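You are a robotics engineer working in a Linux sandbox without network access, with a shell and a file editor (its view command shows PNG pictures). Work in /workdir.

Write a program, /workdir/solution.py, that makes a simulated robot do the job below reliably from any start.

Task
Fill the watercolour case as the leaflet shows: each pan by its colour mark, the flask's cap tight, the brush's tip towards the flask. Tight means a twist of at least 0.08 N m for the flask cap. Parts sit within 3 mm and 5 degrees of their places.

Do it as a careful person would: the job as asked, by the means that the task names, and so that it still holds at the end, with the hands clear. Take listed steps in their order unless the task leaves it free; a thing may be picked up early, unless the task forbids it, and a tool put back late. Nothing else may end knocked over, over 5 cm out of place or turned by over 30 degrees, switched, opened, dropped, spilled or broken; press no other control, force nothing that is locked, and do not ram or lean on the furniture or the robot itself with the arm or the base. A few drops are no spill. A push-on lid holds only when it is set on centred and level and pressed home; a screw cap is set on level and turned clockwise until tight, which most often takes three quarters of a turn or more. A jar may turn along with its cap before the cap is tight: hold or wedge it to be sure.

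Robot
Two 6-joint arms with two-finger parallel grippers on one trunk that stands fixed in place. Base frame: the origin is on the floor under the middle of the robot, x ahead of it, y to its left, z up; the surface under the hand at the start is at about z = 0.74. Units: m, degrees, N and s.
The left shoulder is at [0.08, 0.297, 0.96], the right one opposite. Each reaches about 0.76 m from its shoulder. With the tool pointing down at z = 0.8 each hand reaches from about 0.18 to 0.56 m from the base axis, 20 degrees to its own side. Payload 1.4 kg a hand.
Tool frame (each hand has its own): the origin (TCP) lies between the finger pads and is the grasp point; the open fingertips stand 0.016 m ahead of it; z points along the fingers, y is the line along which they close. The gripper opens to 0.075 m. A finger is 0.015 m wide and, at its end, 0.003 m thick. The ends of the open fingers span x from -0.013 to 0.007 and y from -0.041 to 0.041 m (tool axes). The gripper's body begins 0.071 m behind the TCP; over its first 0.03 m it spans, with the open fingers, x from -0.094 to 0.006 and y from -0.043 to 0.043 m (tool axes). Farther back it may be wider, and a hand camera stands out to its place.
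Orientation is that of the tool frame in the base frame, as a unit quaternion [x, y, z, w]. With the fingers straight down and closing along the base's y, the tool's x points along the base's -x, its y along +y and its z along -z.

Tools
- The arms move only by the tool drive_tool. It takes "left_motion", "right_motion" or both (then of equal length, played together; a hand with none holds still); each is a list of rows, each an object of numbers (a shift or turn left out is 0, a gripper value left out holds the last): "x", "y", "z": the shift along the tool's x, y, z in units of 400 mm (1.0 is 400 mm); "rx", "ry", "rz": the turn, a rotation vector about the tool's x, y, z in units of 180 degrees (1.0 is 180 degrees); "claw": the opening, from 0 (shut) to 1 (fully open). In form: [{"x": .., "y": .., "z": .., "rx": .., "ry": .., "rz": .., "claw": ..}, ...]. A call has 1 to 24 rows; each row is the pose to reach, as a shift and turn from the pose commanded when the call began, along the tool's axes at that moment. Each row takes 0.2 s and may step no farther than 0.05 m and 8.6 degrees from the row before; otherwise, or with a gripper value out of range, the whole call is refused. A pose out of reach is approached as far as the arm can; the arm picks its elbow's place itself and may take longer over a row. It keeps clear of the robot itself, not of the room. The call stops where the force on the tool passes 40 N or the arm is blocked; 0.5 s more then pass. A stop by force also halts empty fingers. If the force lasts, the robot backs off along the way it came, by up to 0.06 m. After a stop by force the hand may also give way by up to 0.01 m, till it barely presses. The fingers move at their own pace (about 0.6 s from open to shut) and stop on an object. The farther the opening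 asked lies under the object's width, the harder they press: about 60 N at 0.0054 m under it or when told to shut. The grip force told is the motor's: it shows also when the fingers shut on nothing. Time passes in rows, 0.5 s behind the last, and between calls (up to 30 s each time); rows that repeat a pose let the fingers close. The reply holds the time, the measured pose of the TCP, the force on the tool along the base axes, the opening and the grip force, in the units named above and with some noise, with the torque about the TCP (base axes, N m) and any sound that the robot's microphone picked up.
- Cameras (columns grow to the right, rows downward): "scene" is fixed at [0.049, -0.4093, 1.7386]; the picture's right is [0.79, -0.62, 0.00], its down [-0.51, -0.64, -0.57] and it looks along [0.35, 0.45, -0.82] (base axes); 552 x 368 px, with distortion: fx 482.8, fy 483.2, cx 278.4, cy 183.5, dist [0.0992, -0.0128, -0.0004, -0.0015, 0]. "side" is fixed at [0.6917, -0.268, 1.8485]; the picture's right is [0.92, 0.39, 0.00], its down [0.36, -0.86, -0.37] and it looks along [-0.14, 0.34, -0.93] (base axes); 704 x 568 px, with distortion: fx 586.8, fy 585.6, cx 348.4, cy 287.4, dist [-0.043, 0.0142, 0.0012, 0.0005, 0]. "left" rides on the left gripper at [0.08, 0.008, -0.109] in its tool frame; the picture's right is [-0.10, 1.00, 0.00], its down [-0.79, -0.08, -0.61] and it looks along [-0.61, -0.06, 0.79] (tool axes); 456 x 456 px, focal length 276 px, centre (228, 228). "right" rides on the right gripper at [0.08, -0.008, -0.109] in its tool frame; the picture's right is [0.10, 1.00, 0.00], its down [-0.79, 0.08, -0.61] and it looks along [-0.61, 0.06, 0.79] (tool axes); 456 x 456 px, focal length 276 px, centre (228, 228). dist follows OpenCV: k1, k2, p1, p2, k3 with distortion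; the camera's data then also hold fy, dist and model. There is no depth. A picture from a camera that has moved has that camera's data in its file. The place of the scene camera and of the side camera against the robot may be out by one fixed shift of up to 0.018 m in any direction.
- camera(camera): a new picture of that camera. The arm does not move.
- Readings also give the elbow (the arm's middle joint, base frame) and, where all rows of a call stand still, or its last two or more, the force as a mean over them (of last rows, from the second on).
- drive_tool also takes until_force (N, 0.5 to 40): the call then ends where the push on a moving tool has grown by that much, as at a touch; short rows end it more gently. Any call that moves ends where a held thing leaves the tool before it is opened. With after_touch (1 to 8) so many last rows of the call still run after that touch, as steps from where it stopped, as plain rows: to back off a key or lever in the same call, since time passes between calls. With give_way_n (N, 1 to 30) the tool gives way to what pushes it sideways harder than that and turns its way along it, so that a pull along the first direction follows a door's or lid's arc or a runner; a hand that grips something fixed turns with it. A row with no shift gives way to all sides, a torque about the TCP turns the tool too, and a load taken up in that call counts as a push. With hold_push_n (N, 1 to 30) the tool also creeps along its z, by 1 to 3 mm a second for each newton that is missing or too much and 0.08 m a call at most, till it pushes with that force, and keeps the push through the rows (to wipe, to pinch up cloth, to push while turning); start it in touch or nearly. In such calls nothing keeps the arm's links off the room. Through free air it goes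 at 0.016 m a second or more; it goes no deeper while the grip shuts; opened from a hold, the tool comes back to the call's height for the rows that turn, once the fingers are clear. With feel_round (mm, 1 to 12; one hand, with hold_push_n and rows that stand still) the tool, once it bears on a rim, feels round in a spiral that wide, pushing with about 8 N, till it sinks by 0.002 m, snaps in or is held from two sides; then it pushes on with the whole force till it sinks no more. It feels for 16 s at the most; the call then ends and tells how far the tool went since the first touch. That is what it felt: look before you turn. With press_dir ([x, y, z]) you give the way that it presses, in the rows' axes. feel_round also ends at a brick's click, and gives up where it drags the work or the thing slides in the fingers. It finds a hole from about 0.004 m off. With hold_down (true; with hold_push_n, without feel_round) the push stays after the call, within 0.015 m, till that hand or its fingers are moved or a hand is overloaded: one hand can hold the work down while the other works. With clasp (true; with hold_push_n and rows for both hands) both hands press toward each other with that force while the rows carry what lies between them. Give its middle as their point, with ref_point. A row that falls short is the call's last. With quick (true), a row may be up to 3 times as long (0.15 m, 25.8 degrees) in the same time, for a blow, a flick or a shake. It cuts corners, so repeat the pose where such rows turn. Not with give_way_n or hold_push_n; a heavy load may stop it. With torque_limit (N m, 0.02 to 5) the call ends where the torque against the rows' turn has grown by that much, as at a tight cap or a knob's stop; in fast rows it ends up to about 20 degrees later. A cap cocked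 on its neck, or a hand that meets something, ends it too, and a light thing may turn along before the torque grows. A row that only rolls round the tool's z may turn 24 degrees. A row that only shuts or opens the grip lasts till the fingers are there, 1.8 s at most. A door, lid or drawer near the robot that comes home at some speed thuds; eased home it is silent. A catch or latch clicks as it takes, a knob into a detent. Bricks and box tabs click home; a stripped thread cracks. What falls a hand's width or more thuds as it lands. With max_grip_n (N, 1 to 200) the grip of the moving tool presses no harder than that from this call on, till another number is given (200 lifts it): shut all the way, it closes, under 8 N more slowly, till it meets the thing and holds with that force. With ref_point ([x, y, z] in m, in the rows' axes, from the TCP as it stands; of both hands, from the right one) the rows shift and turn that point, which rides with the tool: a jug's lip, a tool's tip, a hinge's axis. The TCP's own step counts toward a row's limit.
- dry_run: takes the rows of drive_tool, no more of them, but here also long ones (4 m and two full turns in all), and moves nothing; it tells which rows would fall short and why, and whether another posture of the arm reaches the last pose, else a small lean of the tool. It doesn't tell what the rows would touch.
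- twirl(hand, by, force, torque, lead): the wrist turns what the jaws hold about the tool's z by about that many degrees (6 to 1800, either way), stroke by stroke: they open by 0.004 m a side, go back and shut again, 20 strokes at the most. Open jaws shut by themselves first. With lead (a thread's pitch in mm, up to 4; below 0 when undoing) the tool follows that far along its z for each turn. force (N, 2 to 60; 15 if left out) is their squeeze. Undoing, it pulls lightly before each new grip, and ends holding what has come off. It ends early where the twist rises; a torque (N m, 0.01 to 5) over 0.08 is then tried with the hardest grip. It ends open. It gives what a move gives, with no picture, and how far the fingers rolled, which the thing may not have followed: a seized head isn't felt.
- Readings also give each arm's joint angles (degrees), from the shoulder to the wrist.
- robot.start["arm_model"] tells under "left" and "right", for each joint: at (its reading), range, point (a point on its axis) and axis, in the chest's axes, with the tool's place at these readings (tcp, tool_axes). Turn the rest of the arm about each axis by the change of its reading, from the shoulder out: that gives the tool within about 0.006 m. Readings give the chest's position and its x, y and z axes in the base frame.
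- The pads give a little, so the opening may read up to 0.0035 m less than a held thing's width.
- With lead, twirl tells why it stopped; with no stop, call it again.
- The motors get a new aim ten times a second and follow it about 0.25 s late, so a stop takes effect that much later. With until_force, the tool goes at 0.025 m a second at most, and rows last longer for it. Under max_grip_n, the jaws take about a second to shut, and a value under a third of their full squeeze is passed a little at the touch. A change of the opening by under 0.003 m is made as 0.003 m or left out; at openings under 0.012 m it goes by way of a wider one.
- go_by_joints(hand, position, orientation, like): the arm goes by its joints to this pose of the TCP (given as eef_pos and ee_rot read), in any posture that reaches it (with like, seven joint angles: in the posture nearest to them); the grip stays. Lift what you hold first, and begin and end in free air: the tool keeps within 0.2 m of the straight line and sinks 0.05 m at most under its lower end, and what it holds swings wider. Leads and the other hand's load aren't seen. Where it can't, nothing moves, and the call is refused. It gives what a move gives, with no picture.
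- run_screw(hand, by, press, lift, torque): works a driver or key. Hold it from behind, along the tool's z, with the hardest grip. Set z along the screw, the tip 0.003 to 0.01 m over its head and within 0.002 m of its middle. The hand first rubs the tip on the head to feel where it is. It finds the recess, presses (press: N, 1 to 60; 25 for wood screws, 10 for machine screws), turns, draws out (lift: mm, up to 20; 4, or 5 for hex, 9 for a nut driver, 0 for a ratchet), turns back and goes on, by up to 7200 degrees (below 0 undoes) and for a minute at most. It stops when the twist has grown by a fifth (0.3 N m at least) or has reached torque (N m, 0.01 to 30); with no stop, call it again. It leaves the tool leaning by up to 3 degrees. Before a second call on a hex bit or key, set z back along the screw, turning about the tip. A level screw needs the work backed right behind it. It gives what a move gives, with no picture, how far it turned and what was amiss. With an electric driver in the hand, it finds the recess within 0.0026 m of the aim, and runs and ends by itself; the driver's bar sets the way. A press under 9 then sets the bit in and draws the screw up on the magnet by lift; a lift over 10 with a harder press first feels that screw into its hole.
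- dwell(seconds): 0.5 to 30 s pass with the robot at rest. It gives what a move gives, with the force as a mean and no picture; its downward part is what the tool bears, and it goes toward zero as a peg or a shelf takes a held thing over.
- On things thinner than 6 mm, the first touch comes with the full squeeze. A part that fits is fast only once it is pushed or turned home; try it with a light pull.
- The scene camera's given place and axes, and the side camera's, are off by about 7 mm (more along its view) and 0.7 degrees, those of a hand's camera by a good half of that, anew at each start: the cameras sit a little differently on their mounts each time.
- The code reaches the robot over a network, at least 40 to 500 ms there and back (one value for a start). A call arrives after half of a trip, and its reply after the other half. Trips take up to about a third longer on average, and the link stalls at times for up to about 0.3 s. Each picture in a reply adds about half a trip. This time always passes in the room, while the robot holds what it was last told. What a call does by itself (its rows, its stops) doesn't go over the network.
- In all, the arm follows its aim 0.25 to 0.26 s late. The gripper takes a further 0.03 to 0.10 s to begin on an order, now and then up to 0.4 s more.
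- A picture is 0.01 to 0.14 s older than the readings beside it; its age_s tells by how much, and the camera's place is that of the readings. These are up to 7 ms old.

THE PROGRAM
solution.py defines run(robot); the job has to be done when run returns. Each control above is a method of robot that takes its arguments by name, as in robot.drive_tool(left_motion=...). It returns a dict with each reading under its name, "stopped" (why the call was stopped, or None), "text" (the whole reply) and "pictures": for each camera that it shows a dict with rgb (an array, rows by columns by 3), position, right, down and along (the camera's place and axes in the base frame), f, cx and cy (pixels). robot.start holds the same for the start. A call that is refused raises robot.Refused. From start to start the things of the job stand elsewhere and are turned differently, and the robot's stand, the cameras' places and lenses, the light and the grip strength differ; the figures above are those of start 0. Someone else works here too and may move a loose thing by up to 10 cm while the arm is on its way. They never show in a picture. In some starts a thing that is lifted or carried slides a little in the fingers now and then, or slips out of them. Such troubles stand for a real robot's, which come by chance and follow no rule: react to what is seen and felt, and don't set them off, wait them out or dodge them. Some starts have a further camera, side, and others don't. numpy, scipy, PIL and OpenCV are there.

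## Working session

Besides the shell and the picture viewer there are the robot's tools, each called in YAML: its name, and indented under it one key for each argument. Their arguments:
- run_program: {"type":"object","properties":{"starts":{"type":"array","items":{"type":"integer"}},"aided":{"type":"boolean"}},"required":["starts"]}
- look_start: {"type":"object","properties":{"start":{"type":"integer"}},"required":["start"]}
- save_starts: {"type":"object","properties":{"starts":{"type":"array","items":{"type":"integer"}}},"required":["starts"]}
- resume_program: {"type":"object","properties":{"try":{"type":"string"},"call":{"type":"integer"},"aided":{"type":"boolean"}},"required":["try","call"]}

Start 0 reads:
t: 0.0
left_eef_pos: [0.297, 0.2625, 0.9584]
left_ee_rot: [0.0, 1.0, 0.003, 0.004]
left_ft_force: [-0.1, 0.4, -0.2]
left_moment: [0.01, -0.02, 0.02]
left_finger_gap: 0.0751
left_finger_force: 0.1
left_joint angles: [7.8, 2.3, 0.0, 107.1, 70.1, 90.3, 7.8]
left_elbow: [0.0902, 0.2961, 1.2239]
right_eef_pos: [0.2944, -0.4112, 0.9549]
right_ee_rot: [0.001, 1.0, -0.005, -0.003]
right_ft_force: [0.2, 0.0, 0.1]
right_moment: [-0.01, 0.0, 0.0]
right_finger_gap: 0.0751
right_finger_force: 0.1
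right_joint angles: [-21.4, 6.4, 0.0, 103.7, 70.0, 90.7, -21.3]
right_elbow: [0.1061, -0.3179, 1.222]
chest position: [-0.0, 0.0003, 0.9598]
chest axes: [[1.0, 0.0, 0.0], [0.0, 1.0, 0.0], [0.0, 0.0, 1.0]]
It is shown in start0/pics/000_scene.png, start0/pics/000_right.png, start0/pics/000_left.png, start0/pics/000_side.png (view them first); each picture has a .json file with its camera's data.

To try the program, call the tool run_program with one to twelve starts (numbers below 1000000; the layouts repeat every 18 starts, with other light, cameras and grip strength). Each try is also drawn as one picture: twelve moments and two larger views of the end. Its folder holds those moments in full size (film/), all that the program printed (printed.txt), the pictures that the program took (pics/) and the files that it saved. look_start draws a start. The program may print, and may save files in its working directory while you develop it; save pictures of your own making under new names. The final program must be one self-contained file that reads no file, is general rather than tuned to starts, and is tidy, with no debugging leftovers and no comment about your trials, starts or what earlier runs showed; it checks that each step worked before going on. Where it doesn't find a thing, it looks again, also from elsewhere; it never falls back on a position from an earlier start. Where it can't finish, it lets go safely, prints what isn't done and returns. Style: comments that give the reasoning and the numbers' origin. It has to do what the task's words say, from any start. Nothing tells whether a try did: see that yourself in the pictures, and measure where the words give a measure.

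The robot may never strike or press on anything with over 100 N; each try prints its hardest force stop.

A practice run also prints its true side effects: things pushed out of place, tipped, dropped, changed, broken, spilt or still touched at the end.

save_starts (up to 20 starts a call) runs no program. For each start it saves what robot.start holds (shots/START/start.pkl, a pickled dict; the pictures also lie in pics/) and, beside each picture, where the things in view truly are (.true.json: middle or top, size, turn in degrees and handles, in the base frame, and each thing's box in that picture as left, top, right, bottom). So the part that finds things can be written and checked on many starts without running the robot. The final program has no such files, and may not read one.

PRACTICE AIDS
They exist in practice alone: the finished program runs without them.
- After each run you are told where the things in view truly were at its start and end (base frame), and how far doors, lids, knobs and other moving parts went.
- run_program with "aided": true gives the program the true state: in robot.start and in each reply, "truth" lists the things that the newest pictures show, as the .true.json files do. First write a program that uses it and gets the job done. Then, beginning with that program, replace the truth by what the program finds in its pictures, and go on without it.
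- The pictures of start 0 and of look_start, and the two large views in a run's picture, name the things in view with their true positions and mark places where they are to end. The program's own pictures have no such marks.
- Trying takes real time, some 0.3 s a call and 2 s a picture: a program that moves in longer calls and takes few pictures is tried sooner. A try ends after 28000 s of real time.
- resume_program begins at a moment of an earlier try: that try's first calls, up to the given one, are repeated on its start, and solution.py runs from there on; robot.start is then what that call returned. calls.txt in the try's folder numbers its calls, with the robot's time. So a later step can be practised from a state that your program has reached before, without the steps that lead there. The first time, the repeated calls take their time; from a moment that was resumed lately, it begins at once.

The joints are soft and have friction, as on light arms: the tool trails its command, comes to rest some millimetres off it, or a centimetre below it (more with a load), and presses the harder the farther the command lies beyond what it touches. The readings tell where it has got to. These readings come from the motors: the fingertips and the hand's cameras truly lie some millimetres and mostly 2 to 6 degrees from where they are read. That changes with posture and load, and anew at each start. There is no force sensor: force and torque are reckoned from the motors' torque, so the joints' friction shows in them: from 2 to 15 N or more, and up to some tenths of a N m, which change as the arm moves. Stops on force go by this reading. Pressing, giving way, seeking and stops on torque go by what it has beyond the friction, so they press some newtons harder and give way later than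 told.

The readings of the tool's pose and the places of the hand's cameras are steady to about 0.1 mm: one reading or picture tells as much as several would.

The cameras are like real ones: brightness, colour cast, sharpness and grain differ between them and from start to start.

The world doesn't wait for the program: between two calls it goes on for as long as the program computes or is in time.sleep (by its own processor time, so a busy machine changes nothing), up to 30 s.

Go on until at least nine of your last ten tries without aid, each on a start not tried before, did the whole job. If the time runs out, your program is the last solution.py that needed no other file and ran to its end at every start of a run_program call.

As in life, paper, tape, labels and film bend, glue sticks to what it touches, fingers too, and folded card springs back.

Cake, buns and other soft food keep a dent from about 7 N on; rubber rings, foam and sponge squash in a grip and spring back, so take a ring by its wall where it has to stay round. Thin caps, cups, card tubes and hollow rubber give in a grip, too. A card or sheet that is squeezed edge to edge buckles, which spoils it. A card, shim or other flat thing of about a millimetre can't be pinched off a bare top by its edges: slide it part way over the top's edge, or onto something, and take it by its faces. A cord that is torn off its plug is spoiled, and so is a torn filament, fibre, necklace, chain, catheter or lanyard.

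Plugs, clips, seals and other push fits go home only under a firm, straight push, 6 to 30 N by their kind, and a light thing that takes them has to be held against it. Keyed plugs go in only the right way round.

```bash
cd /workdir; ls -laR . | head -60; nproc; python3 -V; cat start0/pics/*.json
```

```text
.:
total 16
drwxr-xr-x  4 agent agent 4096 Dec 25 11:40 .
drwxr-xr-x 22 root  root  4096 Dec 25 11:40 ..
drwxr-xr-x  2 agent agent 4096 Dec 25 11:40 pics
drwxr-xr-x  3 agent agent 4096 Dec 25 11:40 start0

./pics:
total 8
drwxr-xr-x 2 agent agent 4096 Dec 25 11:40 .
drwxr-xr-x 4 agent agent 4096 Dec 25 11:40 ..

./start0:
total 12
drwxr-xr-x 3 agent agent 4096 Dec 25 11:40 .
drwxr-xr-x 4 agent agent 4096 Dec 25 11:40 ..
drwxr-xr-x 2 agent agent 4096 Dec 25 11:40 pics

./start0/pics:
total 1312
drwxr-xr-x 2 agent agent   4096 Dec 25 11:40 .
drwxr-xr-x 3 agent agent   4096 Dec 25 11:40 ..
-rw-r--r-- 1 agent agent    198 Jan  1  1970 000_left.json
-rw-r--r-- 1 agent agent 242172 Jan  1  1970 000_left.png
-rw-r--r-- 1 agent agent    199 Jan  1  1970 000_right.json
-rw-r--r-- 1 agent agent 251730 Jan  1  1970 000_right.png
-rw-r--r-- 1 agent agent    275 Jan  1  1970 000_scene.json
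-rw-r--r-- 1 agent agent 296553 Jan  1  1970 000_scene.png
-rw-r--r-- 1 agent agent    272 Jan  1  1970 000_side.json
-rw-r--r-- 1 agent agent 516435 Jan  1  1970 000_side.png
2
Python 3.13.15
{"position": [0.2154, 0.2691, 1.0665], "right": [0.0994, 0.995, 0.0062], "down": [0.7801, -0.0819, 0.6203], "along": [0.6178, -0.0568, -0.7843], "f": 276.2, "cx": 228.0, "cy": 228.0, "age_s": 0.092}{"position": [0.2156, -0.4179, 1.0645], "right": [-0.0934, 0.9956, -0.0101], "down": [0.789, 0.0802, 0.6092], "along": [0.6072, 0.0489, -0.7931], "f": 276.2, "cx": 228.0, "cy": 228.0, "age_s": 0.114}{"position": [0.049, -0.4093, 1.7386], "right": [0.7859, -0.6183, 0.0], "down": [-0.507, -0.6445, -0.5723], "along": [0.3538, 0.4498, -0.82], "f": 482.8, "cx": 278.4, "cy": 183.5, "fy": 483.2, "dist": [0.0992, -0.0128, -0.0004, -0.0015, 0], "model": "radial", "age_s": 0.101}{"position": [0.6917, -0.268, 1.8485], "right": [0.9219, 0.3875, 0.0], "down": [0.3595, -0.8554, -0.3728], "along": [-0.1444, 0.3437, -0.9279], "f": 586.8, "cx": 348.4, "cy": 287.4, "fy": 585.6, "dist": [-0.043, 0.0142, 0.0012, 0.0005, 0], "model": "radial", "age_s": 0.1}
```

View /workdir/start0/pics/000_scene.png

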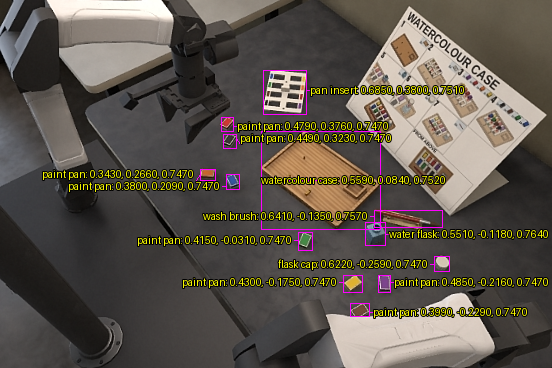

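View /workdir/start0/pics/000_side.png

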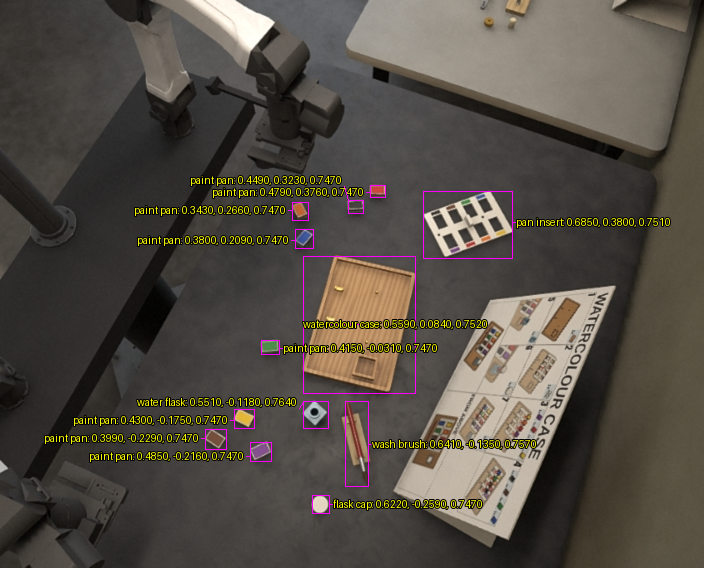

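View /workdir/start0/pics/000_left.png

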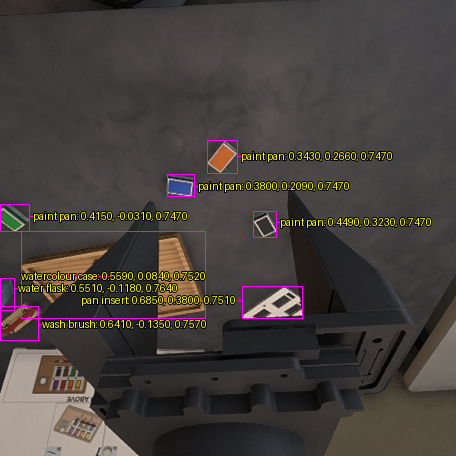

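View /workdir/start0/pics/000_right.png

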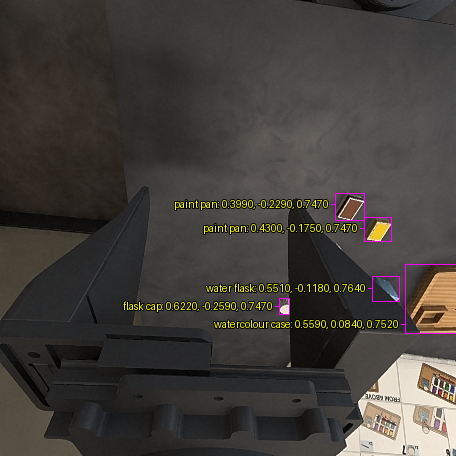

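save_starts:
  starts: [0,1,2,3,4,5,6,7,8,9,10,11,12,13,14,15,16,17]

```text
shots/0: start.pkl, pics/000_scene.true.json, pics/000_right.true.json, pics/000_left.true.json, pics/000_side.true.json
shots/1: start.pkl, pics/000_scene.true.json, pics/000_right.true.json, pics/000_left.true.json, pics/000_side.true.json
shots/2: start.pkl, pics/000_scene.true.json, pics/000_right.true.json, pics/000_left.true.json, pics/000_side.true.json
shots/3: start.pkl, pics/000_scene.true.json, pics/000_right.true.json, pics/000_left.true.json, pics/000_side.true.json
shots/4: start.pkl, pics/000_scene.true.json, pics/000_right.true.json, pics/000_left.true.json, pics/000_side.true.json
shots/5: start.pkl, pics/000_scene.true.json, pics/000_right.true.json, pics/000_left.true.json, pics/000_side.true.json
shots/6: start.pkl, pics/000_scene.true.json, pics/000_right.true.json, pics/000_left.true.json, pics/000_side.true.json
shots/7: start.pkl, pics/000_scene.true.json, pics/000_right.true.json, pics/000_left.true.json, pics/000_side.true.json
shots/8: start.pkl, pics/000_scene.true.json, pics/000_right.true.json, pics/000_left.true.json, pics/000_side.true.json
shots/9: start.pkl, pics/000_scene.true.json, pics/000_right.true.json, pics/000_left.true.json, pics/000_side.true.json
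shots/10: start.pkl, pics/000_scene.true.json, pics/000_right.true.json, pics/000_left.true.json, pics/000_side.true.json
shots/11: start.pkl, pics/000_scene.true.json, pics/000_right.true.json, pics/000_left.true.json, pics/000_side.true.json
shots/12: start.pkl, pics/000_scene.true.json, pics/000_right.true.json, pics/000_left.true.json, pics/000_side.true.json
shots/13: start.pkl, pics/000_scene.true.json, pics/000_right.true.json, pics/000_left.true.json, pics/000_side.true.json
shots/14: start.pkl, pics/000_scene.true.json, pics/000_right.true.json, pics/000_left.true.json, pics/000_side.true.json
shots/15: start.pkl, pics/000_scene.true.json, pics/000_right.true.json, pics/000_left.true.json, pics/000_side.true.json
shots/16: start.pkl, pics/000_scene.true.json, pics/000_right.true.json, pics/000_left.true.json, pics/000_side.true.json
shots/17: start.pkl, pics/000_scene.true.json, pics/000_right.true.json, pics/000_left.true.json, pics/000_side.true.json
```

```bash
cd /workdir; ls shots/0 shots/0/pics; cat shots/0/pics/000_side.true.json; python3 -c "
import pickle
s=pickle.load(open('shots/0/start.pkl','rb'))
for k,v in s.items():
    if k=='pictures':
        for c,p in v.items(): print(c,{a:(b if a!='rgb' else b.shape) for a,b in p.items()})
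    else: print(k,v)
"; pip list 2>/dev/null
```

```text
shots/0:
pics
start.pkl

shots/0/pics:
000_left.json
000_left.png
000_left.true.json
000_right.json
000_right.png
000_right.true.json
000_scene.json
000_scene.png
000_scene.true.json
000_side.json
000_side.png
000_side.true.json
{"time_s": 0.0, "things": [{"name": "watercolour case", "centre": [0.559, 0.084, 0.752], "size": [0.25, 0.17, 0.024], "yaw": -81.0, "tilt": 0, "foot_top_z": [0.74, 0.764], "box": [303, 256, 415, 393]}, {"name": "pan insert", "centre": [0.685, 0.38, 0.751], "size": [0.16, 0.108, 0.022], "yaw": -135.0, "tilt": 0, "foot_top_z": [0.74, 0.762], "box": [423, 191, 512, 258]}, {"name": "paint pan", "centre": [0.43, -0.175, 0.747], "size": [0.021, 0.032, 0.015], "yaw": -92.0, "tilt": 0, "foot_top_z": [0.74, 0.755], "box": [234, 409, 254, 428]}, {"name": "paint pan", "centre": [0.343, 0.266, 0.747], "size": [0.021, 0.032, 0.015], "yaw": -132.0, "tilt": 0, "foot_top_z": [0.74, 0.755], "box": [292, 202, 308, 220]}, {"name": "paint pan", "centre": [0.479, 0.376, 0.747], "size": [0.021, 0.032, 0.015], "yaw": 111.0, "tilt": 0, "foot_top_z": [0.74, 0.755], "box": [370, 185, 385, 197]}, {"name": "paint pan", "centre": [0.485, -0.216, 0.747], "size": [0.021, 0.032, 0.015], "yaw": 139.0, "tilt": 0, "foot_top_z": [0.74, 0.755], "box": [250, 442, 271, 461]}, {"name": "paint pan", "centre": [0.38, 0.209, 0.747], "size": [0.021, 0.032, 0.015], "yaw": 167.0, "tilt": 0, "foot_top_z": [0.74, 0.755], "box": [295, 229, 313, 248]}, {"name": "paint pan", "centre": [0.415, -0.031, 0.747], "size": [0.021, 0.032, 0.015], "yaw": 119.0, "tilt": 0, "foot_top_z": [0.74, 0.755], "box": [261, 340, 279, 354]}, {"name": "paint pan", "centre": [0.399, -0.229, 0.747], "size": [0.021, 0.032, 0.015], "yaw": 82.0, "tilt": 0, "foot_top_z":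 [0.74, 0.755], "box": [205, 429, 226, 449]}, {"name": "paint pan", "centre": [0.449, 0.323, 0.747], "size": [0.021, 0.032, 0.015], "yaw": 117.0, "tilt": 0, "foot_top_z": [0.74, 0.755], "box": [348, 200, 363, 213]}, {"name": "water flask", "centre": [0.551, -0.118, 0.764], "size": [0.032, 0.032, 0.048], "yaw": 71.0, "tilt": 0, "foot_top_z": [0.74, 0.788], "box": [303, 401, 328, 428]}, {"name": "wash brush", "centre": [0.641, -0.135, 0.757], "size": [0.155, 0.01, 0.01], "yaw": -53.0, "tilt": 0, "foot_top_z": [0.752, 0.762], "box": [345, 401, 368, 486]}, {"name": "flask cap", "centre": [0.622, -0.259, 0.747], "size": [0.029, 0.029, 0.014], "yaw": 102.0, "tilt": 0, "foot_top_z": [0.74, 0.754], "box": [312, 495, 329, 513]}]}stopped None
text t: 0.0
left_eef_pos: [0.297, 0.2625, 0.9584]
left_ee_rot: [0.0, 1.0, 0.003, 0.004]
left_ft_force: [-0.1, 0.4, -0.2]
left_moment: [0.01, -0.02, 0.02]
left_finger_gap: 0.0751
left_finger_force: 0.1
left_joint angles: [7.8, 2.3, 0.0, 107.1, 70.1, 90.3, 7.8]
left_elbow: [0.0902, 0.2961, 1.2239]
right_eef_pos: [0.2944, -0.4112, 0.9549]
right_ee_rot: [0.001, 1.0, -0.005, -0.003]
right_ft_force: [0.2, 0.0, 0.1]
right_moment: [-0.01, 0.0, 0.0]
right_finger_gap: 0.0751
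right_finger_force: 0.1
right_joint angles: [-21.4, 6.4, 0.0, 103.7, 70.0, 90.7, -21.3]
right_elbow: [0.1061, -0.3179, 1.222]
chest position: [-0.0, 0.0003, 0.9598]
chest axes: [[1.0, 0.0, 0.0], [0.0, 1.0, 0.0], [0.0, 0.0, 1.0]]
t 0.0
left_eef_pos [0.297, 0.2625, 0.9584]
left_ee_rot [0.0, 1.0, 0.003, 0.004]
left_ft_force [-0.1, 0.4, -0.2]
left_moment [0.01, -0.02, 0.02]
left_finger_gap 0.0751
left_finger_force 0.1
left_joint angles [7.8, 2.3, 0.0, 107.1, 70.1, 90.3, 7.8]
left_elbow [0.0902, 0.2961, 1.2239]
right_eef_pos [0.2944, -0.4112, 0.9549]
right_ee_rot [0.001, 1.0, -0.005, -0.003]
right_ft_force [0.2, 0.0, 0.1]
right_moment [-0.01, 0.0, 0.0]
right_finger_gap 0.0751
right_finger_force 0.1
right_joint angles [-21.4, 6.4, 0.0, 103.7, 70.0, 90.7, -21.3]
right_elbow [0.1061, -0.3179, 1.222]
chest position [-0.0, 0.0003, 0.9598]
chest axes [[1.0, 0.0, 0.0], [0.0, 1.0, 0.0], [0.0, 0.0, 1.0]]
scene {'position': array([ 0.049 , -0.4093,  1.7386]), 'right': array([ 0.7859, -0.6183,  0.    ]), 'down': array([-0.507 , -0.6445, -0.5723]), 'along': array([ 0.3538,  0.4498, -0.82  ]), 'f': 482.8, 'cx': 278.4, 'cy': 183.5, 'fy': 483.2, 'dist': array([ 0.0992, -0.0128, -0.0004, -0.0015,  0.    ]), 'model': 'radial', 'age_s': 0.101, 'rgb': (368, 552, 3)}
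right {'position': array([ 0.2156, -0.4179,  1.0645]), 'right': array([-0.0934,  0.9956, -0.0101]), 'down': array([0.789 , 0.0802, 0.6092]), 'along': array([ 0.6072,  0.0489, -0.7931]), 'f': 276.2, 'cx': 228.0, 'cy': 228.0, 'age_s': 0.114, 'rgb': (456, 456, 3)}
left {'position': array([0.2154, 0.2691, 1.0665]), 'right': array([0.0994, 0.995 , 0.0062]), 'down': array([ 0.7801, -0.0819,  0.6203]), 'along': array([ 0.6178, -0.0568, -0.7843]), 'f': 276.2, 'cx': 228.0, 'cy': 228.0, 'age_s': 0.092, 'rgb': (456, 456, 3)}
side {'position': array([ 0.6917, -0.268 ,  1.8485]), 'right': array([0.9219, 0.3875, 0.    ]), 'down': array([ 0.3595, -0.8554, -0.3728]), 'along': array([-0.1444,  0.3437, -0.9279]), 'f': 586.8, 'cx': 348.4, 'cy': 287.4, 'fy': 585.6, 'dist': array([-0.043 ,  0.0142,  0.0012,  0.0005,  0.    ]), 'model': 'radial', 'age_s': 0.1, 'rgb': (568, 704, 3)}
arm_model {'left': {'at': [7.83, 2.29, 0.0, 107.1, 70.14, 90.35, 7.81], 'range': [[-148.0, 173.0], [-88.0, 118.0], [0.0, 0.0], [2.0, 175.0], [-88.0, 88.0], [2.0, 178.0], [-118.0, 118.0]], 'point': [[0.06, 0.3, -0.0409], [0.0798, 0.2973, 0.0], [0.0798, 0.2973, 0.0], [0.0903, 0.2958, 0.2638], [0.3389, 0.2616, 0.2391], [0.3787, 0.2562, 0.1654], [0.3399, 0.2617, 0.1298]], 'axis': [[0.0, 0.0, -1.0], [0.1362, 0.9907, 0.0], [0.0, 0.0, 0.0], [0.1362, 0.9907, 0.0], [0.1362, 0.9907, 0.0], [0.9907, -0.1362, 0.0083], [-0.009, -0.0049, 0.9999]], 'slides': [False, False, False, False, False, False, False], 'tcp': [0.2971, 0.2624, -0.0016], 'tool_axes': [[-1.0, 0.0004, -0.009], [0.0003, 1.0, 0.0049], [0.009, 0.0049, -0.9999]]}, 'right': {'at': [-21.39, 6.36, 0.0, 103.69, 69.99, 90.68, -21.26], 'range': [[-148.0, 173.0], [-88.0, 118.0], [0.0, 0.0], [2.0, 175.0], [-88.0, 88.0], [2.0, 178.0], [-118.0, 118.0]], 'point': [[0.06, -0.3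, -0.0409], [0.0786, -0.3073, 0.0], [0.0786, -0.3073, 0.0], [0.1058, -0.3179, 0.2624], [0.3393, -0.4094, 0.2348], [0.376, -0.4238, 0.1607], [0.3391, -0.4098, 0.1255]], 'axis': [[0.0, 0.0, 1.0], [0.3648, 0.9311, 0.0], [0.0, 0.0, 0.0], [0.3648, 0.9311, 0.0], [0.3648, 0.9311, 0.0], [-0.9311, 0.3648, 0.0007], [-0.005, -0.0108, -0.9999]], 'slides': [False, False, False, False, False, False, False], 'tcp': [0.2944, -0.4111, -0.0053], 'tool_axes': [[-1.0, 0.0024, 0.0049], [0.0023, 0.9999, -0.0108], [-0.005, -0.0108, -0.9999]]}}
```

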